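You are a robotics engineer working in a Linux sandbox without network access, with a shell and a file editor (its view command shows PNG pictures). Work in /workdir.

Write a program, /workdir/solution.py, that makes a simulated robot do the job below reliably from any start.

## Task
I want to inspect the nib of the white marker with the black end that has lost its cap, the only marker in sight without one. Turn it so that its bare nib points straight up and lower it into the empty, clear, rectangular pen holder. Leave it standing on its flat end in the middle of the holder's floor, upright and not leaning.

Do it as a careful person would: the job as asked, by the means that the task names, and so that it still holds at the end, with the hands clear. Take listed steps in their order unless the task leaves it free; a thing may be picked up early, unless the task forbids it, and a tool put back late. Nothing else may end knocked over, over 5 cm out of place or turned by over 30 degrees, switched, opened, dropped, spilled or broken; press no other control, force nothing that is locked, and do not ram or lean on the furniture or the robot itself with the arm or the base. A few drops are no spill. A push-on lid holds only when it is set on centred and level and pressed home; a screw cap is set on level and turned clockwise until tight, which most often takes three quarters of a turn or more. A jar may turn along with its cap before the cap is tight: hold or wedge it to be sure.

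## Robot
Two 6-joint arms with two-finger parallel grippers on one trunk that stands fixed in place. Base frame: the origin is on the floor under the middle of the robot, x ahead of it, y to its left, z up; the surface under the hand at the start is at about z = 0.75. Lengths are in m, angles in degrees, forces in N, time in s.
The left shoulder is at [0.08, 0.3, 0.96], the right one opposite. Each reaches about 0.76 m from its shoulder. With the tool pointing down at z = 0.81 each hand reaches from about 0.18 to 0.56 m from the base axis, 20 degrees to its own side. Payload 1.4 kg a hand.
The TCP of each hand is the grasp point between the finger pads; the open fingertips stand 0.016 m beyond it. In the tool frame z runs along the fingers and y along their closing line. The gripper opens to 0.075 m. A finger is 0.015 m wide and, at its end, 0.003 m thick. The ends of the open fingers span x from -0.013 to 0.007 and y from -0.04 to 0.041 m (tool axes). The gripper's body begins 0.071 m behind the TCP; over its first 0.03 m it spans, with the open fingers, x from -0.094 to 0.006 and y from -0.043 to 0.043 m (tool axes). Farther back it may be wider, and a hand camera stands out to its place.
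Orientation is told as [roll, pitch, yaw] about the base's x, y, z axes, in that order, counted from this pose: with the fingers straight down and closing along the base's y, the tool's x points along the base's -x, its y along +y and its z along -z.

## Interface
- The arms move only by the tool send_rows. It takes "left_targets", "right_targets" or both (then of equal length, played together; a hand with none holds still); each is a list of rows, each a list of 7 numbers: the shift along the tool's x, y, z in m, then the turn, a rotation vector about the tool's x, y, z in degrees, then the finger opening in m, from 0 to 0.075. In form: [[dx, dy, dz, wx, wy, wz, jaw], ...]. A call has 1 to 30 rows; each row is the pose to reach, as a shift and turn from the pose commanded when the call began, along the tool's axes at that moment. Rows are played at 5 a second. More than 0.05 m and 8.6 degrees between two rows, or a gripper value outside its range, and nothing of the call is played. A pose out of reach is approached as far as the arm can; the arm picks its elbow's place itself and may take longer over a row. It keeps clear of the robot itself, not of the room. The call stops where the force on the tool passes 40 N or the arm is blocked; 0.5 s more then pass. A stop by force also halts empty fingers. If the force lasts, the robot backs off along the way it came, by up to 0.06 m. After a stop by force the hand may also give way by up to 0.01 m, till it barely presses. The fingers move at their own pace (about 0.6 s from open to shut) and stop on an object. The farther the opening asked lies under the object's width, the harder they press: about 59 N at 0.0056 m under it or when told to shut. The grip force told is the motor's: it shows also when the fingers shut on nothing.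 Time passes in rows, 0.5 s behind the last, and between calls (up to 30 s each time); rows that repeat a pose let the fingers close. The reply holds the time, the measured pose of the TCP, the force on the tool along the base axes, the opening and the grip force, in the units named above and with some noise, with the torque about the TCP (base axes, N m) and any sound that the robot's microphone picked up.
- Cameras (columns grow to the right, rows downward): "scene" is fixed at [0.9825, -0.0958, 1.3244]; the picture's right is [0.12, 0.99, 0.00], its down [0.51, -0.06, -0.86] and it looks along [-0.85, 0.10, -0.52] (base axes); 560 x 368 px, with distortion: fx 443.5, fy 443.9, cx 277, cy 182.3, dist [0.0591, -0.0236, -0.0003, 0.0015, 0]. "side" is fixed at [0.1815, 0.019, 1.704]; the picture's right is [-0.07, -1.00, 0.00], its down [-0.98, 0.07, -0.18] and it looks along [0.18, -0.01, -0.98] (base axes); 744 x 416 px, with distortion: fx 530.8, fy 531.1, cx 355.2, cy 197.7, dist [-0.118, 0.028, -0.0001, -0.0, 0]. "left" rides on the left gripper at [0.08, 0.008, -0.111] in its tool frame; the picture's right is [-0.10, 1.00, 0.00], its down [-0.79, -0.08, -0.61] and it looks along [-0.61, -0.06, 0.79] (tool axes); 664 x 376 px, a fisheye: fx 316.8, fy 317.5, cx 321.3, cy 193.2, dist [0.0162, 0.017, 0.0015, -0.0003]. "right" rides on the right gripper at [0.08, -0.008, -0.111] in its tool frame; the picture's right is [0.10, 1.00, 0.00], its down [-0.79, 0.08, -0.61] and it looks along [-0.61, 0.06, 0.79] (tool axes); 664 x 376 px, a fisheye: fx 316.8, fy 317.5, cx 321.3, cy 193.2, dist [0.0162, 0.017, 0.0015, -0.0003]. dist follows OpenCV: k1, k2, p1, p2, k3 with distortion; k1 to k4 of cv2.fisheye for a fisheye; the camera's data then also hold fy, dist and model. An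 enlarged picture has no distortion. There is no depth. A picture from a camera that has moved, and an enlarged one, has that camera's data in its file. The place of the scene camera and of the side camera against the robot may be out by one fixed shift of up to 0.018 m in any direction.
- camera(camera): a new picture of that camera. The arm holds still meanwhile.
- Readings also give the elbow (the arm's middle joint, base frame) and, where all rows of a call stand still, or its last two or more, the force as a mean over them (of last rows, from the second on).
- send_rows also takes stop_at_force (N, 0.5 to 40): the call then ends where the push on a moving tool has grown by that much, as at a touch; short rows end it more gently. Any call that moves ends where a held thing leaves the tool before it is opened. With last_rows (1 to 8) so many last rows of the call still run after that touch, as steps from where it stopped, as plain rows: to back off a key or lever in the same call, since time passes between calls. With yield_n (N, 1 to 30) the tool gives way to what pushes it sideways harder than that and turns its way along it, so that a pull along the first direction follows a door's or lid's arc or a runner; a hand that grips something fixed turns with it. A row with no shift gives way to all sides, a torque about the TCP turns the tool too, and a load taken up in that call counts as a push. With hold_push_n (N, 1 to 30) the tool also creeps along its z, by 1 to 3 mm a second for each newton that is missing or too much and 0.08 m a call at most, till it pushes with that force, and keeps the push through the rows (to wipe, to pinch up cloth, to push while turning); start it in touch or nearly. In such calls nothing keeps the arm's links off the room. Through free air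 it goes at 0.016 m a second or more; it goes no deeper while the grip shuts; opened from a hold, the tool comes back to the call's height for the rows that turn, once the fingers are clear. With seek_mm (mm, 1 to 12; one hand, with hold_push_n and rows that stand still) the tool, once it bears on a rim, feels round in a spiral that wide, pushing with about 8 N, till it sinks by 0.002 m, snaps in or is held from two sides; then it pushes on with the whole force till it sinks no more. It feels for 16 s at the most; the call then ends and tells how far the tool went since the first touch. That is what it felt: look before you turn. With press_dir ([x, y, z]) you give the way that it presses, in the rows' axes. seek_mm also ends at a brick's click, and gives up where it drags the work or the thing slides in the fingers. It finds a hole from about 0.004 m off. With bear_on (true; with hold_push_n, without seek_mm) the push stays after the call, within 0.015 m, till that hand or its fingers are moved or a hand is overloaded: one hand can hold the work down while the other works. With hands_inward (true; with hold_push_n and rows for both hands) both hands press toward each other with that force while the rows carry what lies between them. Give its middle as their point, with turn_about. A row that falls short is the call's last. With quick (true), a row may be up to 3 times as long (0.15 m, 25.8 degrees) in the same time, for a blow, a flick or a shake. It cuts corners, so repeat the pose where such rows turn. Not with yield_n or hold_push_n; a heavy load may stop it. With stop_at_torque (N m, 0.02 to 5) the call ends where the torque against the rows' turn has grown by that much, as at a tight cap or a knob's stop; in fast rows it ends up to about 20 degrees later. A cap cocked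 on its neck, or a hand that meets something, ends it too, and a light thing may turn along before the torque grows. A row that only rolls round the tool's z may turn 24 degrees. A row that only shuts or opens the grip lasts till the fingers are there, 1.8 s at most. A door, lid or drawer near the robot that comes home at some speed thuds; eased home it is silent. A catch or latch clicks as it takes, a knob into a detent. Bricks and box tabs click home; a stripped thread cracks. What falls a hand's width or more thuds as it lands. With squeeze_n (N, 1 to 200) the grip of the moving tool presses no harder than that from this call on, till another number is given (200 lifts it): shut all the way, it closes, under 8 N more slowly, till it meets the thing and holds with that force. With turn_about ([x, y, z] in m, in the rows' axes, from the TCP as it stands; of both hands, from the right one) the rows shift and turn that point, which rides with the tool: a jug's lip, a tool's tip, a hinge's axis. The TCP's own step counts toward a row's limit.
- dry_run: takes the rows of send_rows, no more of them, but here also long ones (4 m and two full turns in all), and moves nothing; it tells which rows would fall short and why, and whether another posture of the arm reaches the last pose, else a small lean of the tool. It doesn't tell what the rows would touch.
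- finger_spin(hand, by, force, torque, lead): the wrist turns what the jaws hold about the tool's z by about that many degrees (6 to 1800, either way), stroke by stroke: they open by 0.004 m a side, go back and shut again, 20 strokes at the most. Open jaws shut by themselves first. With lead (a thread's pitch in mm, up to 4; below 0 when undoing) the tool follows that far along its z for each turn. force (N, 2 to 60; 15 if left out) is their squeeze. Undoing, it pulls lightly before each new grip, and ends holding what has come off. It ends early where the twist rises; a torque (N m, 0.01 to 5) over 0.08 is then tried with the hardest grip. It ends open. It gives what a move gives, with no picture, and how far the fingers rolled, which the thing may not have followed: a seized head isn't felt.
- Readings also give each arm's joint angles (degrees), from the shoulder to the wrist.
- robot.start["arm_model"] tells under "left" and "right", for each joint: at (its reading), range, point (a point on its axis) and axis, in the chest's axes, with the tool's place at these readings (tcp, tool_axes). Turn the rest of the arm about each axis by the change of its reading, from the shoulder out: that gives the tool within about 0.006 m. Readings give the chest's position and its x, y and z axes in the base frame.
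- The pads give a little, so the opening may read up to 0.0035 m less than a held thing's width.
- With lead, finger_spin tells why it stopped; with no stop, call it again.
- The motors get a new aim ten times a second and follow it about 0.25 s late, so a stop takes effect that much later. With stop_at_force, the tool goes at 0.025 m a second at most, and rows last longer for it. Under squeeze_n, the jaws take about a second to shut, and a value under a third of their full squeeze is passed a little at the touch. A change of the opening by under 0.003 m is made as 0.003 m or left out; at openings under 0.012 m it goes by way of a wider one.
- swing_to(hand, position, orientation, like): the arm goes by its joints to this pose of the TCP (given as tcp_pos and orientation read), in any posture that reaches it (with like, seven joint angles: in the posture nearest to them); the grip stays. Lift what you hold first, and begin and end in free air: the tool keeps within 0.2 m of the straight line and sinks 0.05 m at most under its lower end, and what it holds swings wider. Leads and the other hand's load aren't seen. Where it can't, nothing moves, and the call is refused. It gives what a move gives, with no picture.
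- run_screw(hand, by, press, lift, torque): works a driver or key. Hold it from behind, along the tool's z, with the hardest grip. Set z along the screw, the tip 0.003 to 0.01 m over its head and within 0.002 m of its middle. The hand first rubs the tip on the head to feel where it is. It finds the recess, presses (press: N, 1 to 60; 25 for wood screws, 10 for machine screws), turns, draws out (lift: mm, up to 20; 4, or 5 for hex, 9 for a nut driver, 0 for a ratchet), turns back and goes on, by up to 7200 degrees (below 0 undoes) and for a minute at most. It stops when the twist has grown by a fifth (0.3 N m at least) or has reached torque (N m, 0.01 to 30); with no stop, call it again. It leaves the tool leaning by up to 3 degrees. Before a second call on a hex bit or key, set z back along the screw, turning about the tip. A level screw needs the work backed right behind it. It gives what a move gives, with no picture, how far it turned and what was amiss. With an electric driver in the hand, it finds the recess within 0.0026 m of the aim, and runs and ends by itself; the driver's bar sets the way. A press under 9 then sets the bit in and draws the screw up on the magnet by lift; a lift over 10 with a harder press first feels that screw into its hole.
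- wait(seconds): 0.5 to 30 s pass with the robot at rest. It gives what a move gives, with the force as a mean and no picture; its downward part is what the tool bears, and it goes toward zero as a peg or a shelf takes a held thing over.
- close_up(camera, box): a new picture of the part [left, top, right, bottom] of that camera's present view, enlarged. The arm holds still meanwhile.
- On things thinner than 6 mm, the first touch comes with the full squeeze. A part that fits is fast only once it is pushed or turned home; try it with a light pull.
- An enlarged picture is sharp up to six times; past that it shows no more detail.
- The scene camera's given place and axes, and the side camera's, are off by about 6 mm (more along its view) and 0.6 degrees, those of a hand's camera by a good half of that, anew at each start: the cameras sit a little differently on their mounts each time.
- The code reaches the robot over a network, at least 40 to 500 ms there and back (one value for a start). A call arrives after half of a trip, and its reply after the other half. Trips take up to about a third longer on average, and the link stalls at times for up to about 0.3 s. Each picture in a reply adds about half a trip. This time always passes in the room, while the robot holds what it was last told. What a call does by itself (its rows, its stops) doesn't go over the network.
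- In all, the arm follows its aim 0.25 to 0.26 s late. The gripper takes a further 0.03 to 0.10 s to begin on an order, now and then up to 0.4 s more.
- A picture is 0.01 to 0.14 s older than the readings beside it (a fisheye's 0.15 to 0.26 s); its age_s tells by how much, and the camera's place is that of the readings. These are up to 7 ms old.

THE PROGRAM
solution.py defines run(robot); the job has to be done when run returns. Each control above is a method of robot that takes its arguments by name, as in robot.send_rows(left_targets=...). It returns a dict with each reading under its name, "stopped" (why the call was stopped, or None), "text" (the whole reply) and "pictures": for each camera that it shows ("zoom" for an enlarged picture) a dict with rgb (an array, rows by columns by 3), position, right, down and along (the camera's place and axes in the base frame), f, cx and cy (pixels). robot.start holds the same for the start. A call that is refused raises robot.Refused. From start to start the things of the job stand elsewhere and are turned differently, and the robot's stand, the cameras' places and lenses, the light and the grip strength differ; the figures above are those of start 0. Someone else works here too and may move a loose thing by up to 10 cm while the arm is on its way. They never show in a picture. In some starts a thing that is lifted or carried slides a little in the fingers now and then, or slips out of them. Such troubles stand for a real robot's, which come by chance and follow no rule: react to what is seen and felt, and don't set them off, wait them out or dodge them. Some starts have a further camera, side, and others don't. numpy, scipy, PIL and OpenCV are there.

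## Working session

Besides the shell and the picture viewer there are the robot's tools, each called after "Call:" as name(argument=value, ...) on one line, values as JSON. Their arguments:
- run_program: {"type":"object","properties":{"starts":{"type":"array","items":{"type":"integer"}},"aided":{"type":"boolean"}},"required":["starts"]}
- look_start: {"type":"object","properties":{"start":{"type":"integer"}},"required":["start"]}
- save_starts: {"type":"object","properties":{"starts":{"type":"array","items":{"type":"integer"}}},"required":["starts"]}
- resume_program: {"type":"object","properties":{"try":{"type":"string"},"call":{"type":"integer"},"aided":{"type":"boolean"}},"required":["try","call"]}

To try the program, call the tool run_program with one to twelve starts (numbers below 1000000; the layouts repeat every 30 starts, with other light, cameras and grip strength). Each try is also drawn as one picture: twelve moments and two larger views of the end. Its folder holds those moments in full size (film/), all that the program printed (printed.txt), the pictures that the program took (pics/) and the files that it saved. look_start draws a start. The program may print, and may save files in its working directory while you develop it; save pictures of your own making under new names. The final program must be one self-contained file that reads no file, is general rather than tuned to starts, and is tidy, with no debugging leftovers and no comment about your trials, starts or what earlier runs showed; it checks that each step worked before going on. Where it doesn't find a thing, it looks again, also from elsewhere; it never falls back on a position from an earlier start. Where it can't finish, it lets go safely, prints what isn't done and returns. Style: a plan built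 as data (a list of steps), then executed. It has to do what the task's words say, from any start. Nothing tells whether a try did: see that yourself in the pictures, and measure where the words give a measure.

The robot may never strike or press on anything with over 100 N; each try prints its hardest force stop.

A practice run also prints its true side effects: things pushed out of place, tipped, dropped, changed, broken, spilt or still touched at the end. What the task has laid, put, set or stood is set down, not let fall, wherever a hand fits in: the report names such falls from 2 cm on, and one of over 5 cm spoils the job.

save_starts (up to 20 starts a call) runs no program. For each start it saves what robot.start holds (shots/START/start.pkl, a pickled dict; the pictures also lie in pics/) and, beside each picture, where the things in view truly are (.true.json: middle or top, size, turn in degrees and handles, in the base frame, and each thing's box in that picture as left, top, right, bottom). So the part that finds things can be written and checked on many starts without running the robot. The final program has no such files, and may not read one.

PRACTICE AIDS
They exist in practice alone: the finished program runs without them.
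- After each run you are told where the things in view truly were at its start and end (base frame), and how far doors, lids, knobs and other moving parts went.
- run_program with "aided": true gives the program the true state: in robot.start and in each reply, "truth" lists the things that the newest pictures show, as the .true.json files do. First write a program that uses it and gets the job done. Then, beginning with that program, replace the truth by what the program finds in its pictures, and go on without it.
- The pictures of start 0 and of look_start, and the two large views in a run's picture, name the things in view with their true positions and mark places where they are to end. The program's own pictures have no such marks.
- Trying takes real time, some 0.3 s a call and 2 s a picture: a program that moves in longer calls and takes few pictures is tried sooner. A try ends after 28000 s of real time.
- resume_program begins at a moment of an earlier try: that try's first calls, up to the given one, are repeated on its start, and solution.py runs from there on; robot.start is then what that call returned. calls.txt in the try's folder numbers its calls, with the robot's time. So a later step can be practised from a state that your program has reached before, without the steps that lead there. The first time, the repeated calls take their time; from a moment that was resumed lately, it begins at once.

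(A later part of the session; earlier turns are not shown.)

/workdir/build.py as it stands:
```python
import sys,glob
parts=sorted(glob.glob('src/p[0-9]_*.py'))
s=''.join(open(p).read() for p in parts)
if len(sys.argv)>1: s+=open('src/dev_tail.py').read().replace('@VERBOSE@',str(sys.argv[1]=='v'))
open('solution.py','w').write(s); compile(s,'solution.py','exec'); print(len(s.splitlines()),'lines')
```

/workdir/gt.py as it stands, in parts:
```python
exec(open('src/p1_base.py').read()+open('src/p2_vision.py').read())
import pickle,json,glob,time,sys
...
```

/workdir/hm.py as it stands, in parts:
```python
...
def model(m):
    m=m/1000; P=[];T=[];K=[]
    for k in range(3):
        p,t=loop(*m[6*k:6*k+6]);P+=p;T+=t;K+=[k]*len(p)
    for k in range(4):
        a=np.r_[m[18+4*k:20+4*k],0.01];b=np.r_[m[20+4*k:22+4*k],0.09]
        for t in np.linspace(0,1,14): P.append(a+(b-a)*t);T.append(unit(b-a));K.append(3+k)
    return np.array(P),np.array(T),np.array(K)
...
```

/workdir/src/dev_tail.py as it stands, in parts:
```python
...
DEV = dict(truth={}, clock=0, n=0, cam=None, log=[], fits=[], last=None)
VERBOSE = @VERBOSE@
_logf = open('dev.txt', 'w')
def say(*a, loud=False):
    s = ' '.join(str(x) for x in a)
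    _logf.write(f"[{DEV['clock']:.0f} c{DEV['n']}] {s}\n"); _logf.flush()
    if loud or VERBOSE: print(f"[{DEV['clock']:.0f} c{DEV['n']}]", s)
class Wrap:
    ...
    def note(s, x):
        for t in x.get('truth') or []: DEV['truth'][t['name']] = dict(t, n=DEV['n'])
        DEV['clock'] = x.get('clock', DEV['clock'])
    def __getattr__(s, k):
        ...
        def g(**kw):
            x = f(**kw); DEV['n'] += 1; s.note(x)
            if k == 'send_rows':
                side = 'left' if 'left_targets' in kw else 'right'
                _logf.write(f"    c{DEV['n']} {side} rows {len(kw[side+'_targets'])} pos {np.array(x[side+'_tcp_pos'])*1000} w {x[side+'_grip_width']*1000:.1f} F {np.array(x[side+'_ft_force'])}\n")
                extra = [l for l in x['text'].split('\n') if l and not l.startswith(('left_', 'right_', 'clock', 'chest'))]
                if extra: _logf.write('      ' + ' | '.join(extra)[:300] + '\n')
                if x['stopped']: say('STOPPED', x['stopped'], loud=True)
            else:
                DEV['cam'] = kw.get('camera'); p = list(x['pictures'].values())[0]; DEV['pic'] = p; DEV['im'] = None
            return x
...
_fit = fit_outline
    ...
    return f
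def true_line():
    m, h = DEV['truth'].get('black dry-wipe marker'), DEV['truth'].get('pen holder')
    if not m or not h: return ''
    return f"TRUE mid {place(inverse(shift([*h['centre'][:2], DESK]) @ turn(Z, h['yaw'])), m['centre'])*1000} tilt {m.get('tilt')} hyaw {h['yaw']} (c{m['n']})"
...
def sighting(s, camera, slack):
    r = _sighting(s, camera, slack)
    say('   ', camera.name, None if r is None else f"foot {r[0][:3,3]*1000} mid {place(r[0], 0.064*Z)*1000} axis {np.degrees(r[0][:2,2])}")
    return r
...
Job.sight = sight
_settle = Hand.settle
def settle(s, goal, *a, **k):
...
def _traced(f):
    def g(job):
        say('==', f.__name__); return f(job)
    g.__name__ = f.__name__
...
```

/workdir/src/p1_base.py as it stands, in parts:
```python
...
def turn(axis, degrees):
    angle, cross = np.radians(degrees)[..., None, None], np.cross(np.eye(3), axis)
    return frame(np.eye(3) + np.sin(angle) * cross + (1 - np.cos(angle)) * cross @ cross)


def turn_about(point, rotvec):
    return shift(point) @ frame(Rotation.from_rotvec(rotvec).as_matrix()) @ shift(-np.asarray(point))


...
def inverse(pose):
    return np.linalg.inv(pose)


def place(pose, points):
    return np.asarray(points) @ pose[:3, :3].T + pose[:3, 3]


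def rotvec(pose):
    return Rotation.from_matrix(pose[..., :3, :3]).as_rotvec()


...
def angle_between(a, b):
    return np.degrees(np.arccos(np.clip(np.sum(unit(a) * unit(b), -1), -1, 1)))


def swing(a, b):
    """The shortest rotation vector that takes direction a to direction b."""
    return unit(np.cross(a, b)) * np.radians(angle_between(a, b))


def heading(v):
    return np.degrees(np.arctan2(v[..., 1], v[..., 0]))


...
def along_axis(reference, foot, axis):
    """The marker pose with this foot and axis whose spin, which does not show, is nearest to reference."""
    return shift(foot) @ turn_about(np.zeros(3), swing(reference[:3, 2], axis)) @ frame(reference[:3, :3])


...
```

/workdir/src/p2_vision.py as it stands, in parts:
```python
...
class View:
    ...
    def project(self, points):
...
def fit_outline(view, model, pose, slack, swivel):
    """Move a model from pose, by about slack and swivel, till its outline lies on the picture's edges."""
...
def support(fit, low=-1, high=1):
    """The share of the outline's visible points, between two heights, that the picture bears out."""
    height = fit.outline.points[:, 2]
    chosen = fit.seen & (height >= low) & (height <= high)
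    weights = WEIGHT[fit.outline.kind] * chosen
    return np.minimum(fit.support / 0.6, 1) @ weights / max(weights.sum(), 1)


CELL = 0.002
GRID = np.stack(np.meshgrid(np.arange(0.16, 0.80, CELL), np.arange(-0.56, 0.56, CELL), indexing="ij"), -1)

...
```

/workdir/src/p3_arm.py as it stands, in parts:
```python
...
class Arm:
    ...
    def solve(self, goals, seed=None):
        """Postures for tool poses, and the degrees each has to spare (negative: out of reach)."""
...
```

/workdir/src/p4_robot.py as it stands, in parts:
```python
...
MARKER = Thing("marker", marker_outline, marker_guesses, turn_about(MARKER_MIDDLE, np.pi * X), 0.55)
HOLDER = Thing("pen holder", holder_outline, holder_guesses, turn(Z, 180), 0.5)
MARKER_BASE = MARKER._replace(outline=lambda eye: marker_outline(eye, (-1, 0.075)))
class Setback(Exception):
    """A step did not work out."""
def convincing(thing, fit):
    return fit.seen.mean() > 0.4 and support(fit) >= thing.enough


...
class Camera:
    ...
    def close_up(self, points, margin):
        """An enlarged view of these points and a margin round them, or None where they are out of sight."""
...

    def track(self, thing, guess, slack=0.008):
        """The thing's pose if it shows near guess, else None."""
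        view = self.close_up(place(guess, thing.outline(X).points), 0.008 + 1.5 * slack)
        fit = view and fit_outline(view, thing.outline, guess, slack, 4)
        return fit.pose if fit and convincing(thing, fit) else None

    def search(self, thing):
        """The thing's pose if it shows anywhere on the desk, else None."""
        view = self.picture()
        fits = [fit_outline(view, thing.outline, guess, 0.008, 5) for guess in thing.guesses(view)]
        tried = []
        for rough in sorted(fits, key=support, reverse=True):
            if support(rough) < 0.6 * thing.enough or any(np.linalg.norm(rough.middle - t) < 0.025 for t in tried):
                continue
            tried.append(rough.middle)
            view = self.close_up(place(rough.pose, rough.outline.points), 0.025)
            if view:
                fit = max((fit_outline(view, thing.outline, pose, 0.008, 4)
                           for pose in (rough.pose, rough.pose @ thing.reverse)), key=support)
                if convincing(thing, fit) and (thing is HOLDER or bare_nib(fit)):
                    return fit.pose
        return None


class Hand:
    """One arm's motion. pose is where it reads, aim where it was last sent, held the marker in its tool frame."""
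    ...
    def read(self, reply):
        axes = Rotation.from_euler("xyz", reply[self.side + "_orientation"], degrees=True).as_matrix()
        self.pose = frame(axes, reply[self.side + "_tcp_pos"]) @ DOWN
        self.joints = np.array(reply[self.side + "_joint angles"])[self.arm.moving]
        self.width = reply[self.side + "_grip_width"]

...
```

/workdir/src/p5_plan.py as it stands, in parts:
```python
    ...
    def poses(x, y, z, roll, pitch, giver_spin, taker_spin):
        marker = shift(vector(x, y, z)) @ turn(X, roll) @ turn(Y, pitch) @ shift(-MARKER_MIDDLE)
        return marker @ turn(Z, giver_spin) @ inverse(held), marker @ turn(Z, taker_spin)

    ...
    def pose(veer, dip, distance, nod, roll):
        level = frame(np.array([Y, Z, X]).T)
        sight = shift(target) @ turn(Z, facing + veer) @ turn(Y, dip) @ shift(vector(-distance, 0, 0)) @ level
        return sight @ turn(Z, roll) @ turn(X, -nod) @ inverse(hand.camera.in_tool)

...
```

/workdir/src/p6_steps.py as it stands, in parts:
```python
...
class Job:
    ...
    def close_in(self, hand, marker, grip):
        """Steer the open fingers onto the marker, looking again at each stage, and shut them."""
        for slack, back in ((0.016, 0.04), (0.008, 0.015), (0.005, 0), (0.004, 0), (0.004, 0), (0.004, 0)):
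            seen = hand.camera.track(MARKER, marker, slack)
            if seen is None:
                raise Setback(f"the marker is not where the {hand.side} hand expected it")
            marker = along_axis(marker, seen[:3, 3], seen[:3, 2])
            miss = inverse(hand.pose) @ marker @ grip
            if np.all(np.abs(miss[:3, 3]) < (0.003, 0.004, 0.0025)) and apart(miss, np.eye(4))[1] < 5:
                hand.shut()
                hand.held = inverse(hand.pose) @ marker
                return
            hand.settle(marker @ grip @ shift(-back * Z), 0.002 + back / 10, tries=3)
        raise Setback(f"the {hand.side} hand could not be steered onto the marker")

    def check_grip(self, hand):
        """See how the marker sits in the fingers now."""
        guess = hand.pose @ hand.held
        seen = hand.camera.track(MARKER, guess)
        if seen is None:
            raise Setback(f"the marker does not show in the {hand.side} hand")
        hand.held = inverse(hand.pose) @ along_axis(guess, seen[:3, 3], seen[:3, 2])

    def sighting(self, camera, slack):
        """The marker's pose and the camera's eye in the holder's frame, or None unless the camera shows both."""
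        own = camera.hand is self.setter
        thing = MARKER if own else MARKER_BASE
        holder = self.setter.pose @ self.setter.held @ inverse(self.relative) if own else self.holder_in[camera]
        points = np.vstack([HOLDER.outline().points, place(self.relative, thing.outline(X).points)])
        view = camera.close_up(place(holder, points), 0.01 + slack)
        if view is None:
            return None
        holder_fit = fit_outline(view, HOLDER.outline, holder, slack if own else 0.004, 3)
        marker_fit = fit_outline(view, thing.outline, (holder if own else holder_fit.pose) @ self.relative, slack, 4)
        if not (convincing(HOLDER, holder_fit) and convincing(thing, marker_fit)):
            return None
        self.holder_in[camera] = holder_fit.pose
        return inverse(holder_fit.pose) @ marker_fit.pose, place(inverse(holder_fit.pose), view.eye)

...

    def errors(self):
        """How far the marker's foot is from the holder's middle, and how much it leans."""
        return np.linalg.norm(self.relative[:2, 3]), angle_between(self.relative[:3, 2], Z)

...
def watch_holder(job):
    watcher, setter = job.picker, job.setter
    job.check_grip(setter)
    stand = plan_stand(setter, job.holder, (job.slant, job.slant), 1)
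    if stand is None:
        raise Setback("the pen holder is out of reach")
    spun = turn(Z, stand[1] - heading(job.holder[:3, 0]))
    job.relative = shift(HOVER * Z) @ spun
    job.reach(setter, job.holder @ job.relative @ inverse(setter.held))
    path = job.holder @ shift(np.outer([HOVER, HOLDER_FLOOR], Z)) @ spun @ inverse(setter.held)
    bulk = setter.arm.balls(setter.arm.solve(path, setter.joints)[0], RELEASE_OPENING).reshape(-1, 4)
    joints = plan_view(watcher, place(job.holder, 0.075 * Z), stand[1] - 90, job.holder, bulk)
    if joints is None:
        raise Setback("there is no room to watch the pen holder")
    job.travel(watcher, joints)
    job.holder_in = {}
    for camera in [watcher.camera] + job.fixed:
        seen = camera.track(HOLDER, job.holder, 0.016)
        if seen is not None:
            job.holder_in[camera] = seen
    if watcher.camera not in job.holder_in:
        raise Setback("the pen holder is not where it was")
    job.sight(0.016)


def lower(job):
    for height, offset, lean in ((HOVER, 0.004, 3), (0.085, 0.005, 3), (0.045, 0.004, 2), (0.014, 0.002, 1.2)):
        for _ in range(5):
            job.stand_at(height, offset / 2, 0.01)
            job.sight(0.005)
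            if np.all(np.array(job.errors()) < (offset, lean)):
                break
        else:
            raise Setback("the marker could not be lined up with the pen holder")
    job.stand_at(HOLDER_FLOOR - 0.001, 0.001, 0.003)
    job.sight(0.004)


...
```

View /workdir/view/a.png

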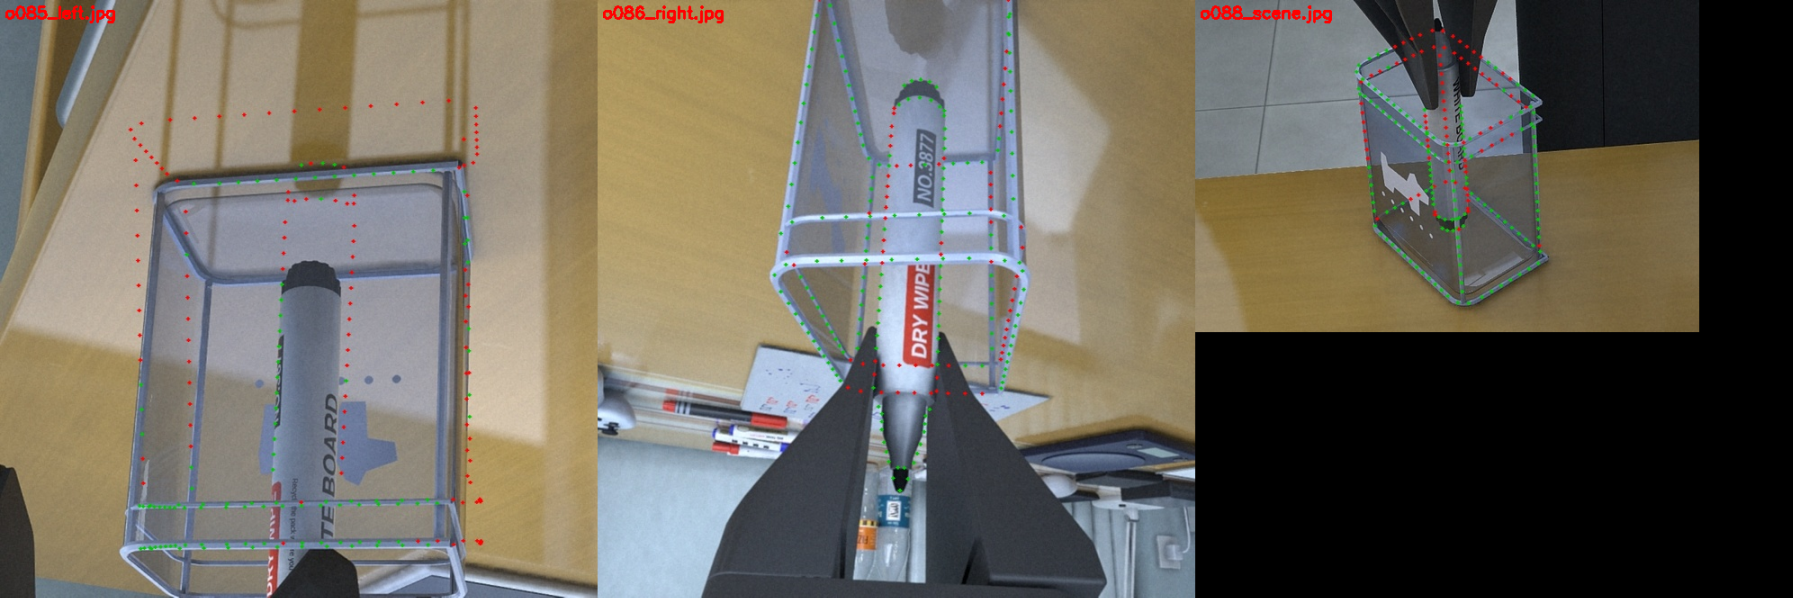

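```bash
cd /workdir && python3 - <<'E'
s=open('src/p2_vision.py').read()
s=s.replace('''CELL = 0.002
''','''def fit_widely(view, model, pose, doubt):
    """The best fit over starts that lie up to doubt away from pose, across the line of sight."""
    middle = place(pose, model(X).points).mean(0)
    steps = np.arange(-int(doubt / 0.016), int(doubt / 0.016) + 1) * 0.016
    best = None
    for right, down in sorted(product(steps, steps), key=np.linalg.norm):
        if np.hypot(right, down) > doubt or (best and support(best) > 0.85):
            break
        nod = swing(middle - view.eye, middle + view.axes @ [right, down, 0] - view.eye)
        fit = fit_outline(view, model, turn_about(view.eye, nod) @ pose, min(doubt / 2, 0.01), 4)
        if best is None or support(fit) * fit.seen.mean() ** 0.3 > support(best) * best.seen.mean() ** 0.3:
            best = fit
    return best


def against(marker, holder):
    """Two fits of one picture as the marker's foot and lean in the holder's frame, with their covariance."""
    relative, axes = inverse(holder.pose) @ marker.pose, holder.pose[:3, :3]
    covariance = np.diag([0.0005] * 3 + [0.005] * 2) ** 2
    for fit in (marker, holder):
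        at_foot = np.c_[np.eye(3), np.cross(np.eye(3), marker.pose[:3, 3] - fit.middle).T]
        at_axis = np.c_[np.zeros((3, 3)), np.cross(np.eye(3), marker.pose[:3, 2]).T]
        jacobian = np.vstack([axes.T @ at_foot, axes.T[:2] @ at_axis])
        covariance = covariance + jacobian @ fit.covariance @ jacobian.T
    return np.r_[relative[:3, 3], relative[:2, 2]], covariance


def fuse(estimates):
    """The weighted mean of (value, covariance) pairs, in which one that disagrees with the rest counts little."""
    values = np.array([value for value, _ in estimates])
    information = np.linalg.inv([covariance for _, covariance in estimates])

    def trust(mean):
        return 1 / (1 + np.einsum("ni,nij,nj->n", values - mean, information, values - mean) / 25) ** 2

    def mean_with(weights):
        weighted = information * weights[:, None, None]
        return np.linalg.solve(weighted.sum(0), np.einsum("nij,nj->i", weighted, values))

    subsets = [np.array(chosen) for chosen in product((0.0, 1.0), repeat=len(values)) if any(chosen)]
    return mean_with(trust(max(map(mean_with, subsets), key=lambda mean: trust(mean).sum())))


CELL = 0.002
''')
open('src/p2_vision.py','w').write(s)
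s=open('src/p4_robot.py').read()
old=s[s.index("    def track(self"):s.index("    def search(self")]
s=s.replace(old,'''    def track(self, thing, guess, doubt):
        """The thing's pose if it shows within about doubt of guess, else None."""
        view = self.close_up(place(guess, thing.outline(X).points), 0.008 + doubt)
        fit = view and fit_widely(view, thing.outline, guess, doubt)
        return fit.pose if fit and convincing(thing, fit) else None

''')
s=s.replace("turn(Z, 180), 0.5)","turn(Z, 180), 0.55)")
open('src/p4_robot.py','w').write(s)
s=open('src/p6_steps.py').read()
s=s.replace("for slack, back in ((0.016, 0.04), (0.008, 0.015), (0.005, 0), (0.004, 0), (0.004, 0), (0.004, 0)):","for doubt, back in ((0.05, 0.04), (0.015, 0.015), (0.01, 0), (0.008, 0), (0.008, 0), (0.008, 0)):").replace("track(MARKER, marker, slack)","track(MARKER, marker, doubt)").replace("track(MARKER, guess)","track(MARKER, guess, 0.015)")
old=s[s.index("    def sighting(self"):s.index("    def errors(self")]
s=s.replace(old,'''    def sighting(self, camera, doubt):
        """The marker's foot and lean in the holder's frame, or None unless the camera shows both things."""
        own = camera.hand is self.setter
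        thing = MARKER if own else MARKER_BASE
        holder = self.setter.pose @ self.setter.held @ inverse(self.relative) if own else self.holder_in[camera]
        points = np.vstack([HOLDER.outline().points, place(self.relative, thing.outline(X).points)])
        view = camera.close_up(place(holder, points), 0.006 + doubt)
        if view is None:
            return None
        holder_fit = fit_widely(view, HOLDER.outline, holder, doubt if own else 0.008)
        marker_fit = fit_widely(view, thing.outline, (holder if own else holder_fit.pose) @ self.relative,
                                0.008 if own else doubt)
        if not (convincing(HOLDER, holder_fit) and convincing(thing, marker_fit)):
            return None
        return against(marker_fit, holder_fit)

    def sight(self, doubt):
        """Measure the marker against the holder with every camera that shows both."""
        estimates = [s for s in (self.sighting(c, doubt) for c in [*self.holder_in, self.setter.camera]) if s]
        if not estimates:
            raise Setback("no camera shows the marker with the pen holder")
        expected = np.r_[self.relative[:3, 3], self.relative[:2, 2]], np.diag([doubt / 2] * 3 + [5 * doubt] * 2) ** 2
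        *foot, lean_x, lean_y = fuse(estimates + [expected])
        self.relative = along_axis(self.relative, foot, [lean_x, lean_y, np.sqrt(1 - lean_x ** 2 - lean_y ** 2)])

''')
s=s.replace('''    for camera in [watcher.camera] + job.fixed:
        seen = camera.track(HOLDER, job.holder, 0.016)
''','''    for camera in [watcher.camera] + [c for c in job.fixed if angle_between(c.first.eye - job.holder[:3, 3], Z) > 30]:
        seen = camera.track(HOLDER, job.holder, 0.06 if camera.hand else 0.04)
''').replace("job.sight(0.016)","job.sight(0.04)").replace("job.sight(0.005)","job.sight(0.01)").replace("job.sight(0.004)","job.sight(0.008)")
open('src/p6_steps.py','w').write(s)
s=open('src/dev_tail.py').read()
old=s[s.index("_fit = fit_outline"):s.index("def true_line")]
s=s.replace(old,'''_fit = fit_widely
def fit_widely(view, model, pose, doubt):
    t0 = time.time(); f = _fit(view, model, pose, doubt)
    kind = 'H' if model is holder_outline else 'M' if model is marker_outline else 'B'
    d = f.pose @ inverse(pose)
    if SAVE:
        cv2.imwrite(f"z{DEV['n']:03d}.png", DEV['pic']['rgb'][..., ::-1])
        DEV['fits'].append(dict(n=DEV['n'], step=DEV.get('step'), cam=DEV['cam'], kind=kind, guess=pose, doubt=doubt, pose=f.pose, sup=support(f), eye=view.eye, truth={k: v for k, v in DEV['truth'].items() if k in ('black dry-wipe marker', 'pen holder')}, pic={k: v for k, v in DEV['pic'].items() if k != 'rgb'}))
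        pickle.dump(DEV['fits'], open('fits.pkl', 'wb'))
    _logf.write(f"      fit c{DEV['n']} {DEV['cam']} {kind} sup {support(f):.2f} seen {f.seen.mean():.2f} moved {(f.middle - place(inverse(d), f.middle))*1000} {np.degrees(rotvec(d))} t {time.time()-t0:.1f}" + (f" nib {support(f, low=0.106):.2f} foot {support(f, high=0.01):.2f}" if kind != 'H' else '') + '\\n')
    if DEV['im'] is None: DEV['im'] = np.ascontiguousarray(DEV['pic']['rgb'][..., ::-1])
    for u, s in zip(view.project(place(f.pose, f.outline.points)), f.support):
        if np.all(np.abs(u) < 3000): cv2.circle(DEV['im'], (int(u[0]*16), int(u[1]*16)), 24, (0, 200, 0) if s > .4 else (0, 0, 255), -1, cv2.LINE_AA, 4)
    cv2.imwrite(f"o{DEV['n']:03d}_{DEV['cam']}.jpg", DEV['im'])
    return f
_search = Camera.search
def search(s, thing):
    r = _search(s, thing); say('  search', s.name, thing.name, None if r is None else f"{place(r, 0.055*Z)*1000} z {r[:3,2]*100} yaw {heading(r[:3,0]):.0f}")
    return r
Camera.search = search
''')
s=s.replace('''f"foot {r[0][:3,3]*1000} mid {place(r[0], 0.064*Z)*1000} axis {np.degrees(r[0][:2,2])}")''','''f"mid {(r[0][:3] + 0.064*np.r_[r[0][3:], 1])*1000} axis {np.degrees(r[0][3:])} sd {np.sqrt(np.diag(r[1]))*[1e3,1e3,1e3,57,57]}")''')
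s=s.replace("say('==', f.__name__); return f(job)","say('==', f.__name__); DEV['step'] = f.__name__; return f(job)")
s=s.replace("VERBOSE = @VERBOSE@","VERBOSE = @VERBOSE@; SAVE = True")
open('src/dev_tail.py','w').write(s)
E
python3 build.py q
```

```text
1098 lines
```

Call:
run_program(starts=[0,2,18], aided=true)

```text
start 0: the program ran to its end; ended at 117 s after 73 calls; force stops 0; side effects: none; picture: runs/013_start0/film.png
truly, at the start (base frame, m): black dry-wipe marker middle [0.457, 0.087, 0.758], turned -167.0 degrees; pen holder middle [0.388, -0.131, 0.801], turned -145.0 degrees; scale tare key middle [0.673, 0.335, 0.766], slid to -0.0 (shut 0.0, open 0.002); charging pad middle [0.65, -0.485, 0.754], turned -90.0 degrees; scale power key middle [0.688, 0.446, 0.766], slid to -0.0 (shut 0.0, open 0.002); desk scale middle [0.756, 0.38, 0.759], turned -98.0 degrees; exercise book's left page middle [0.739, 0.099, 0.754], its own corners [[0.627, 0.154, 0.753], [0.644, 0.017, 0.752], [0.852, 0.044, 0.752], [0.835, 0.18, 0.756]], 100% lying open; exercise book cover middle [0.74, 0.097, 0.752], turned to 0.0 degrees (shut 180.0, open 0.0); charging pad lead middle [0.751, -0.528, 0.752]
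truly, at the end (base frame, m): black dry-wipe marker middle [0.388, -0.131, 0.817], turned 113.0 degrees; pen holder middle [0.388, -0.131, 0.801], turned -145.0 degrees; scale tare key middle [0.673, 0.335, 0.766], slid to -0.0 (shut 0.0, open 0.002); scale power key middle [0.688, 0.446, 0.766], slid to -0.0 (shut 0.0, open 0.002); charging pad middle [0.65, -0.485, 0.754], turned -90.0 degrees; desk scale middle [0.756, 0.38, 0.759], turned -98.0 degrees
truly, parts that move: scale tare key slides from 0 (shut) to 2 (open) mm: -0 at the start, -0 to -0 on the way, -0 at the end; scale power key slides from 0 (shut) to 2 (open) mm: -0 at the start, -0 to -0 on the way, -0 at the end; exercise book cover turns from 180 (shut) to 0 (open) degrees: 0 at the start, 0 to 0 on the way, 0 at the end; right desk drawer slides from 0 (shut) to 320 (open) mm: 0 at the start, 0 to 0 on the way, 0 at the end
[117 c73] end TRUE mid [ 0. -0. 67.] tilt 0 hyaw -145.0 (c73)

start 2: the program ran to its end; ended at 32 s after 20 calls; force stops 0; side effects: dry marker is still touched; picture: runs/013_start2/film.png
truly, at the start (base frame, m): black dry-wipe marker middle [0.457, 0.037, 0.758], turned -167.0 degrees; pen holder middle [0.436, -0.241, 0.801], turned -28.0 degrees; scale tare key middle [0.673, 0.285, 0.766], slid to -0.0 (shut 0.0, open 0.002); scale power key middle [0.688, 0.396, 0.766], slid to -0.0 (shut 0.0, open 0.002); charging pad middle [0.65, -0.535, 0.754], turned -90.0 degrees; desk scale middle [0.756, 0.33, 0.759], turned -98.0 degrees; exercise book's right page middle [0.757, -0.09, 0.754], its own corners [[0.644, -0.034, 0.752], [0.661, -0.171, 0.754], [0.87, -0.145, 0.753], [0.852, -0.008, 0.752]], 100% lying open; exercise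 book middle [0.757, -0.091, 0.752], turned -83.0 degrees; exercise book's left page middle [0.739, 0.049, 0.754], its own corners [[0.627, 0.104, 0.753], [0.644, -0.033, 0.752], [0.852, -0.006, 0.752], [0.835, 0.13, 0.756]], 100% lying open; exercise book cover middle [0.74, 0.047, 0.752], turned to 0.0 degrees (shut 180.0, open 0.0)
truly, at the end (base frame, m): black dry-wipe marker middle [0.542, 0.064, 0.843], turned 79.0 degrees; pen holder middle [0.436, -0.241, 0.801], turned -28.0 degrees; exercise book's left page middle [0.739, 0.049, 0.754], its own corners [[0.627, 0.104, 0.753], [0.644, -0.033, 0.752], [0.852, -0.006, 0.752], [0.835, 0.13, 0.756]], 100% lying open; exercise book cover middle [0.74, 0.047, 0.752], turned to 0.0 degrees (shut 180.0, open 0.0); scale tare key middle [0.673, 0.285, 0.766], slid to -0.0 (shut 0.0, open 0.002); exercise book middle [0.757, -0.091, 0.752], turned -83.0 degrees; exercise book's right page middle [0.757, -0.09, 0.754], its own corners [[0.644, -0.034, 0.752], [0.661, -0.171, 0.754], [0.87, -0.145, 0.753], [0.852, -0.008, 0.752]], 100% lying open; desk scale middle [0.756, 0.33, 0.759], turned -98.0 degrees; scale power key middle [0.688, 0.396, 0.766], slid to -0.0 (shut 0.0, open 0.002); red permanent marker cap middle [0.878, -0.109, 0.759], turned -76.0 degrees; blue big-tank marker cap middle [0.938, -0.03, 0.76], turned -76.0 degrees; red permanent marker middle [0.884, -0.164, 0.758], turned -76.0 degrees; charging pad middle [0.65, -0.535, 0.754], turned -90.0 degrees; sky blue art marker cap middle [0.979, 0.03, 0.758], turned -105.0 degrees; blue refillable marker cap middle [0.966, -0.049, 0.77], turned -130.0 degrees; blue big-tank marker middle [0.948, -0.082, 0.759], turned -76.0 degrees
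truly, parts that move: scale tare key slides from 0 (shut) to 2 (open) mm: -0 at the start, -0 to -0 on the way, -0 at the end; scale power key slides from 0 (shut) to 2 (open) mm: -0 at the start, -0 to -0 on the way, -0 at the end; exercise book cover turns from 180 (shut) to 0 (open) degrees: 0 at the start, 0 to 0 on the way, 0 at the end
turn_upright the left arm stopped short (out of reach)
[32 c20] end TRUE mid [-49.6 319.1  93. ] tilt 41 hyaw -28.0 (c20)

start 18: the program ran to its end; ended at 119 s after 102 calls; force stops 0; side effects: dry marker is still touched; picture: runs/013_start18/film.png
truly, at the start (base frame, m): black dry-wipe marker middle [0.457, 0.087, 0.758], turned -167.0 degrees; pen holder middle [0.575, -0.017, 0.801], turned 81.0 degrees; scale tare key middle [0.673, 0.335, 0.766], slid to -0.0 (shut 0.0, open 0.002); charging pad middle [0.65, -0.485, 0.754], turned -90.0 degrees; scale power key middle [0.688, 0.446, 0.766], slid to -0.0 (shut 0.0, open 0.002); desk scale middle [0.756, 0.38, 0.759], turned -98.0 degrees; exercise book's left page middle [0.739, 0.099, 0.754], its own corners [[0.627, 0.154, 0.753], [0.644, 0.017, 0.752], [0.852, 0.044, 0.752], [0.835, 0.18, 0.756]], 100% lying open; exercise book cover middle [0.74, 0.097, 0.752], turned to 0.0 degrees (shut 180.0, open 0.0); charging pad lead middle [0.751, -0.528, 0.752]
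truly, at the end (base frame, m): black dry-wipe marker middle [0.578, -0.02, 0.862], turned 53.0 degrees; pen holder middle [0.575, -0.017, 0.801], turned 81.0 degrees; exercise book's right page middle [0.757, -0.04, 0.754], its own corners [[0.644, 0.016, 0.752], [0.661, -0.121, 0.754], [0.87, -0.095, 0.753], [0.852, 0.042, 0.752]], 100% lying open; exercise book middle [0.757, -0.041, 0.752], turned -83.0 degrees; exercise book's left page middle [0.739, 0.099, 0.754], its own corners [[0.627, 0.154, 0.753], [0.644, 0.017, 0.752], [0.852, 0.044, 0.752], [0.835, 0.18, 0.756]], 100% lying open; exercise book cover middle [0.74, 0.097, 0.752], turned to 0.0 degrees (shut 180.0, open 0.0); scale tare key middle [0.673, 0.335, 0.766], slid to -0.0 (shut 0.0, open 0.002); red permanent marker cap middle [0.878, -0.059, 0.759], turned -76.0 degrees; red permanent marker middle [0.884, -0.114, 0.758], turned -76.0 degrees; blue big-tank marker cap middle [0.938, 0.02, 0.76], turned -76.0 degrees; controller back button middle [0.878, -0.237, 0.786], slid to -0.0 (shut 0.0, open 0.002); desk scale middle [0.756, 0.38, 0.759], turned -98.0 degrees; game controller middle [0.862, -0.237, 0.768], turned -90.0 degrees; blue big-tank marker middle [0.948, -0.032, 0.759], turned -76.0 degrees; thumb stick middle [0.906, -0.224, 0.793], turned to 0.0 degrees (shut 0.0, open 20.0); scale power key middle [0.688, 0.446, 0.766], slid to -0.0 (shut 0.0, open 0.002)
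truly, parts that move: scale tare key slides from 0 (shut) to 2 (open) mm: -0 at the start, -0 to -0 on the way, -0 at the end; scale power key slides from 0 (shut) to 2 (open) mm: -0 at the start, -0 to -0 on the way, -0 at the end; exercise book cover turns from 180 (shut) to 0 (open) degrees: 0 at the start, 0 to 0 on the way, 0 at the end; thumb stick turns from 0 (shut) to 20 (open) degrees: 0 at the start, 0 to 0 on the way, 0 at the end; controller back button slides from 0 (shut) to 2 (open) mm: -0 at the start, -0 to -0 on the way, -0 at the end; controller pairing button slides from 0 (shut) to 2 (open) mm: -0 at the start, -0 to -0 on the way, -0 at the end
lower the marker could not be lined up with the pen holder
[118 c102] end TRUE mid [ -2.5  -3.4 112. ] tilt 3 hyaw 81.0 (c102)
```

```bash
cd /workdir
sed -i 's/0\.064\*/0.061*/g' src/dev_tail.py
cd runs; tail -22 013_start2/dev.txt | cut -c1-250; echo; sed -n '/== watch/,$p' 013_start18/dev.txt | grep -v "joints allow\|rows\|  fit" | cut -c1-200; echo; sed -n '/== watch/,$p' 013_start0/dev.txt | grep -v "joints allow\|rows\|  fit" | cut -c1-200
```

```text
    c11 left rows 2 pos [483.3  36.4 783.2] w 45.0 F [-2.2  0.9 -0.9]
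      left joints allow a turn about the tool's z of: [10.0, -70.0]
[14 c11]   settle left calls 3 miss [-1.4  1.5 -3.7] 0.5 lead [2.3 0.3 2. ]
      fit c12 left M sup 0.90 seen 0.91 moved [-2.9  2.1 -2.8] [-0.3  1.7 -0.1] t 0.2 nib 1.00 foot 0.90
    c13 left rows 2 pos [486.8  36.2 777.7] w 45.0 F [-1.4  0.6  2. ]
      left joints allow a turn about the tool's z of: [10.0, -70.0]
    c14 left rows 2 pos [482.5  37.5 767.7] w 45.0 F [-8.6  3.5  2.2]
      left joints allow a turn about the tool's z of: [10.0, -70.0]
[16 c14]   settle left calls 2 miss [-0.1  0.4 -0.7] 0.2 lead [-2.   0.8 -6.5]
      fit c15 left M sup 0.92 seen 0.93 moved [-0.8  0.3 -0.4] [ 0.   0.  -0.1] t 0.1 nib 1.00 foot 0.94
    c16 left rows 6 pos [483.6  35.7 767.4] w 16.0 F [ 0.4 -0.3  2.7]
      left joints allow a turn about the tool's z of: [10.0, -70.0]
    c17 left rows 7 pos [480.2  36.9 799.9] w 16.0 F [ 1.3 -0.2 -2.7]
      left joints allow a turn about the tool's z of: [0.0, 0.0]
[22 c17] == turn_upright
      fit c18 left M sup 0.80 seen 0.93 moved [ 0.4 -2.1 -1.3] [ 0.3 -1.4 -0.3] t 0.2 nib 1.00 foot 0.68
[22 c18] held left foot [-40.7  -0.6  10.4] axis [100.    0.9   2.1] w 16.0
    c19 right rows 8 pos [ 430.  -300.5 1045.8] w 75.0 F [ 0.2  0.  -1.5]
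      right joints allow a turn about the tool's z of: [120.0, -120.0]
    c20 left rows 18 pos [550.   86.5 831.4] w 16.0 F [-2.3 -1.   0.6]
      left joints allow a turn about the tool's z of: [210.0, -30.0]
[32 c20] end TRUE mid [-49.6 319.1  93. ] tilt 41 hyaw -28.0 (c20)

[51 c30] == watch_holder
[51 c31] held right foot [58.3  0.8 80.9] axis [-60.7  -0.4 -79.5] w 16.0
[60 c36]     left mid [  2.2   2.3 200.3] axis [4.1 7.1] sd [3.8 2.3 1.  2.8 1.7]
[60 c37]     scene mid [  2.6   0.3 193.1] axis [-2.8  4. ] sd [5.3 0.6 5.6 2.7 0.5]
[60 c38]     right None
[60 c38] sight foot [ -0.7  -4.5 135.7] (pred [  0.   0. 127.]) mid [ -1.2   0.4 199.5] axis [-0.5  4.4] (pred [0. 0.]) TRUE mid [ -3.   -0.5 201. ] tilt 4 hyaw 81.0 (c38)
[60 c38] == lower
[71 c43]   settle right calls 5 miss [-6.1 -2.5 -0.4] 3.1 lead [10.3  4.5 -4.5]
[71 c44]     left mid [  1.6   8.7 182. ] axis [3.1 2.7] sd [3.2 1.8 1.1 2.7 1.5]
[71 c45]     scene mid [ -5.9   3.3 187.7] axis [-2.1  2.5] sd [3.4 0.6 3.6 2.7 0.5]
[71 c46]     right None
[71 c46] sight foot [ -3.4   0.5 123.3] (pred [ -3.8   0.2 126.4]) mid [ -4.5   3.4 187.2] axis [-0.9  2.6] (pred [0.2 3.1]) TRUE mid [ -6.6   3.  189. ] tilt 3 hyaw 81.0 (c46)
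[78 c51]   settle right calls 5 miss [-1.6 -2.7  1.5] 3.1 lead [ 3.8  6.2 -3.5]
[78 c52]     left mid [ -4.2  -2.1 150.7] axis [2.2 3.9] sd [3.1 1.8 1.3 2.6 1.5]
[78 c53]     scene mid [ -4.6  -2.9 147.7] axis [-2.   2.6] sd [3.3 0.6 3.8 2.6 0.5]
[78 c54]     right mid [ -1.5  -9.2 147.1] axis [ 2.1 -0.8] sd [0.7 0.8 0.8 0.9 1.1]
[78 c54] sight foot [-5.3 -5.9 86.6] (pred [-2.9 -4.2 86.4]) mid [ -5.4  -3.  150.5] axis [-0.1  2.7] (pred [-0.   3.1]) TRUE mid [ -6.6  -3.1 151. ] tilt 2 hyaw 81.0 (c54)
[85 c59]   settle right calls 5 miss [-1.4 -2.4 -0.3] 2.8 lead [3.3 5.7 0.6]
[85 c60]     left mid [ -3.2  -1.  148. ] axis [1.8 3.7] sd [3.1 1.8 1.4 2.5 1.5]
[85 c61]     scene mid [ -3.3  -1.  146.8] axis [-2.1  2.6] sd [3.3 0.6 3.8 2.6 0.5]
[85 c62]     right mid [  0.9  -7.  145. ] axis [ 2.3 -0.5] sd [0.7 0.8 0.8 0.9 1.1]
[85 c62] sight foot [-3.  -4.  84.5] (pred [-2.8 -3.9 84.6]) mid [ -3.   -1.  148.4] axis [0.  2.7] (pred [0.1 2.8]) TRUE mid [ -4.   -0.6 149. ] tilt 3 hyaw 81.0 (c62)
[92 c67]   settle right calls 5 miss [ 0.3 -2.7  1.3] 3.2 lead [-1.3  5.8 -3.5]
[92 c68]     left mid [ -3.5  -3.3 110.1] axis [1.2 4. ] sd [3.3 2.1 1.9 2.6 1.5]
[92 c69]     scene mid [ -2.3  -2.9 109.2] axis [-2.4  3. ] sd [3.3 0.6 3.9 3.  0.6]
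[92 c70]     right mid [  1.9  -9.  107.5] axis [ 2.1 -0.2] sd [0.7 0.8 0.7 1.  1.2]
[92 c70] sight foot [-2.  -6.3 47.3] (pred [-2.4 -6.3 46.2]) mid [ -2.4  -2.9 111.2] axis [-0.4  3.1] (pred [-0.1  3.2]) TRUE mid [ -2.7  -2.4 111. ] tilt 3 hyaw 81.0 (c70)
[98 c75]   settle right calls 5 miss [ 1.5 -2.2  5.8] 3.6 lead [ -2.8   5.5 -10.4]
[98 c76]     left mid [ -3.2  -4.8 113.8] axis [1.3 4.5] sd [3.2 2.  1.9 2.6 1.5]
[98 c77]     scene mid [ -1.5  -4.2 113.1] axis [-1.1  3.4] sd [3.3 0.6 3.9 2.7 0.6]
[98 c78]     right mid [  2.2 -10.5 111.1] axis [2.6 0. ] sd [0.8 0.8 0.7 1.  1.2]
[98 c78] sight foot [-2.  -8.3 50.8] (pred [-1.6 -8.1 50.8]) mid [ -2.2  -4.3 114.7] axis [-0.2  3.6] (pred [-0.2  3.6]) TRUE mid [ -2.3  -4.4 115. ] tilt 4 hyaw 81.0 (c78)
[105 c83]   settle right calls 5 miss [ 0.5 -3.2  2.4] 3.2 lead [-1.7  7.3 -5.2]
[105 c84]     left mid [ -4.   -3.1 110.1] axis [1.3 3.9] sd [3.3 2.  1.9 2.7 1.6]
[105 c85]     scene mid [ -2.8  -2.7 109.7] axis [-1.4  3. ] sd [3.3 0.6 3.9 3.  0.6]
[105 c86]     right mid [  1.3  -8.7 107.2] axis [2.4 0.1] sd [0.7 0.8 0.7 1.  1.2]
[105 c86] sight foot [-2.9 -6.2 47.1] (pred [-2.9 -6.5 47.3]) mid [ -2.9  -2.6 111. ] axis [-0.   3.2] (pred [-0.1  3.2]) TRUE mid [ -3.6  -2.6 111. ] tilt 3 hyaw 81.0 (c86)
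[111 c91]   settle right calls 5 miss [ 0.5 -2.9  2.5] 3.3 lead [-1.4  6.7 -5.3]
[111 c92]     left mid [ -3.7  -3.2 110.7] axis [1.2 4. ] sd [3.3 2.  1.9 2.7 1.6]
[111 c93]     scene mid [ -2.2  -2.9 110.1] axis [-1.1  3.2] sd [3.3 0.6 3.9 3.1 0.6]
[111 c94]     right mid [  1.5  -9.1 107.8] axis [ 2.5 -0.1] sd [0.8 0.8 0.7 1.  1.2]
[111 c94] sight foot [-2.7 -6.5 47.6] (pred [-2.7 -6.6 47.5]) mid [ -2.8  -2.9 111.5] axis [-0.   3.2] (pred [-0.1  3.2]) TRUE mid [ -2.7  -2.4 112. ] tilt 3 hyaw 81.0 (c94)
[118 c99]   settle right calls 5 miss [ 0.7 -3.1  3.3] 3.3 lead [-1.9  6.8 -7. ]
[118 c100]     left mid [ -3.5  -3.6 111.2] axis [1.4 4.2] sd [3.3 2.  1.9 2.6 1.5]
[118 c101]     scene mid [ -4.1  -3.3 110.6] axis [-4.2  3.1] sd [3.3 0.6 3.9 2.7 0.6]
[118 c102]     right mid [  1.9  -9.2 108.5] axis [ 2.6 -0. ] sd [0.7 0.8 0.7 1.  1.2]
[118 c102] sight foot [-2.  -6.8 48.5] (pred [-2.8 -6.9 48.2]) mid [ -2.3  -3.  112.4] axis [-0.3  3.4] (pred [-0.1  3.3]) TRUE mid [ -2.5  -3.4 112. ] tilt 3 hyaw 81.0 (c102)
[118 c102] end TRUE mid [ -2.5  -3.4 112. ] tilt 3 hyaw 81.0 (c102)

[55 c33] == watch_holder
[55 c34] held right foot [55.8  0.3 84.2] axis [-59.6  -0.1 -80.3] w 15.9
[64 c39]     left mid [ 16.2  -9.  187.5] axis [-0.2  0.6] sd [1.4 4.3 1.  1.  3.1]
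[64 c40]     scene mid [  2.4  -9.2 197.5] axis [-0.9  2.6] sd [5.6 3.7 4.5 2.4 1.6]
[64 c41]     right mid [  9.1 -16.3 186.2] axis [-1.3  2.2] sd [0.9 0.6 0.9 1.4 0.4]
[64 c41] sight foot [ 13.3 -18.8 124.8] (pred [  0.   0. 127.]) mid [ 13.5 -16.6 188.8] axis [0.1 2. ] (pred [0. 0.]) TRUE mid [ 13.8 -17.  190. ] tilt 2 hyaw -145.0 (c41)
[64 c41] == lower
[84 c43]   settle right calls 2 miss [-0.1  0.3  0.1] 0.1 lead [ 3.3 -0.9  0.3]
[84 c44]     left mid [  1.2   2.9 190.5] axis [-0.2 -0.4] sd [1.  3.8 0.8 0.9 3.2]
[84 c45]     scene mid [ -0.6  -0.6 190.5] axis [-1.8  1.2] sd [3.5 2.3 2.9 2.4 1.6]
[84 c46]     right None
[84 c46] sight foot [  0.4  -1.1 127.1] (pred [  0.   -0.3 127.1]) mid [  0.2  -1.  191.1] axis [-0.1  0.1] (pred [-0.1  0. ]) TRUE mid [  0.8  -0.6 192. ] tilt 0 hyaw -145.0 (c46)
[88 c48]   settle right calls 2 miss [ 1.5  0.1 -0.2] 0.3 lead [-0.  -0.5 -3.5]
[88 c49]     left mid [ -0.4   3.7 148.3] axis [ 0.  -1.9] sd [1.1 4.  1.3 0.9 3.2]
[88 c50]     scene mid [ -0.6   1.4 147.9] axis [-1.2  1.1] sd [3.4 2.2 3.1 2.4 1.6]
[88 c51]     right mid [ -5.    2.4 146.8] axis [-0.7  0.3] sd [0.9 0.6 0.8 1.4 0.4]
[88 c51] sight foot [-1.5  1.6 85.3] (pred [-1.7  1.  84.9]) mid [ -1.    1.8 149.3] axis [0.5 0.1] (pred [ 0.2 -0.1]) TRUE mid [ -1.1   2.  150. ] tilt 0 hyaw -145.0 (c51)
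[91 c52]   settle right calls 1 miss [-0.6 -0.9 -0.7] 0.3 lead [ 0.5  0.4 -2.8]
[91 c53]     left mid [  2.    3.6 107.5] axis [-0.4 -1.1] sd [1.1 3.8 1.7 0.8 2.9]
[91 c54]     scene mid [  2.3   1.  107.6] axis [-1.1  0.5] sd [3.5 2.3 3.3 2.8 1.8]
[91 c55]     right mid [ -2.6   2.  106.3] axis [-2.5  0.4] sd [0.8 0.6 0.7 1.4 0.4]
[91 c55] sight foot [ 1.7  1.5 44.6] (pred [ 1.2 -0.  44.3]) mid [  1.5   1.5 108.6] axis [-0.2  0. ] (pred [-0.1  0.2]) TRUE mid [  2.    1.1 109. ] tilt 0 hyaw -145.0 (c55)
[99 c60]   settle right calls 5 miss [-1.1 -0.3  0.1] 0.1 lead [1.6 2.3 4.9]
[99 c61]     left mid [ 2.2  1.7 77. ] axis [ 0.3 -1.7] sd [1.1 3.7 2.1 0.9 3.1]
[99 c62]     scene mid [ 1.5 -0.2 77.4] axis [-1.1  1. ] sd [3.4 2.2 3.5 2.7 1.8]
[99 c63]     right mid [-4.1  0.6 75.4] axis [-1.9  0.2] sd [0.9 0.6 0.7 1.5 0.4]
[99 c63] sight foot [ 1.  -0.  14.5] (pred [ 1.3 -0.4 14.1]) mid [ 1.7 -0.2 78.5] axis [ 0.6 -0.1] (pred [-0.1  0. ]) TRUE mid [ 1.4  0.2 79. ] tilt 0 hyaw -145.0 (c63)
[103 c65]   settle right calls 2 miss [ 0.3 -0.2 -0.7] 0.0 lead [ 1.8  2.3 -0.6]
[103 c66]     left mid [ 0.2  2.2 66.9] axis [-0.7 -1. ] sd [1.  3.2 1.9 0.9 3.1]
[103 c67]     scene mid [-0.3 -0.3 68.3] axis [-1.   0.7] sd [2.9 1.9 2.9 2.8 1.9]
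[103 c68]     right mid [-5.9  0.1 65.4] axis [-3.5  0.3] sd [1.  0.6 0.7 1.7 0.4]
[103 c68] sight foot [ 0.2 -0.3  4.5] (pred [-0.2  0.3  4.3]) mid [-0.3 -0.3 68.5] axis [-0.4  0. ] (pred [0. 0.]) TRUE mid [-0.6 -0.8 69. ] tilt 1 hyaw -145.0 (c68)
[103 c68] == let_go
[108 c70] == move_clear
[117 c73] end TRUE mid [ 0. -0. 67.] tilt 0 hyaw -145.0 (c73)
```

```bash
cd /workdir && python3 - <<'E'
s=open('src/dev_tail.py').read()
s=s.replace('''            x = f(**kw); DEV['n'] += 1; s.note(x)
''','''            if k == 'send_rows' and DRY:
                y = s.r.dry_run(**{a: b for a, b in kw.items() if a.endswith('targets')}); DEV['n'] += 1
                _logf.write('      DRY ' + ' | '.join(l for l in y['text'].split('\\n') if l and not l.startswith(('left_', 'right_', 'clock', 'chest')))[:600] + '\\n')
            x = f(**kw); DEV['n'] += 1; s.note(x)
''')
s=s.replace('''F {np.array(x[side+'_ft_force'])}\\n")''','''F {np.array(x[side+'_ft_force'])} q {np.delete(x[side+'_joint angles'], 2)}\\n")''')
s=s.replace("if l and not l.startswith(('left_', 'right_', 'clock', 'chest'))]\n                if extra","if l and not l.startswith(('left_', 'right_', 'clock', 'chest', 'left joints allow', 'right joints allow'))]\n                if extra")
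s=s.replace("SAVE = True","SAVE = True; DRY = True")
s=s.replace("_settle = Hand.settle","""_play = Hand.play
def play(s, poses, **k):
    q, sp = s.arm.solve(np.array(poses), s.joints)
    _logf.write(f"      want pos {poses[-1][:3,3]*1000} q {q[-1]} range {q.min(0)} {q.max(0)}\\n")
    _play(s, poses, **k)
Hand.play = play
_settle = Hand.settle""")
open('src/dev_tail.py','w').write(s)
E
python3 build.py q
```

```text
1107 lines
```

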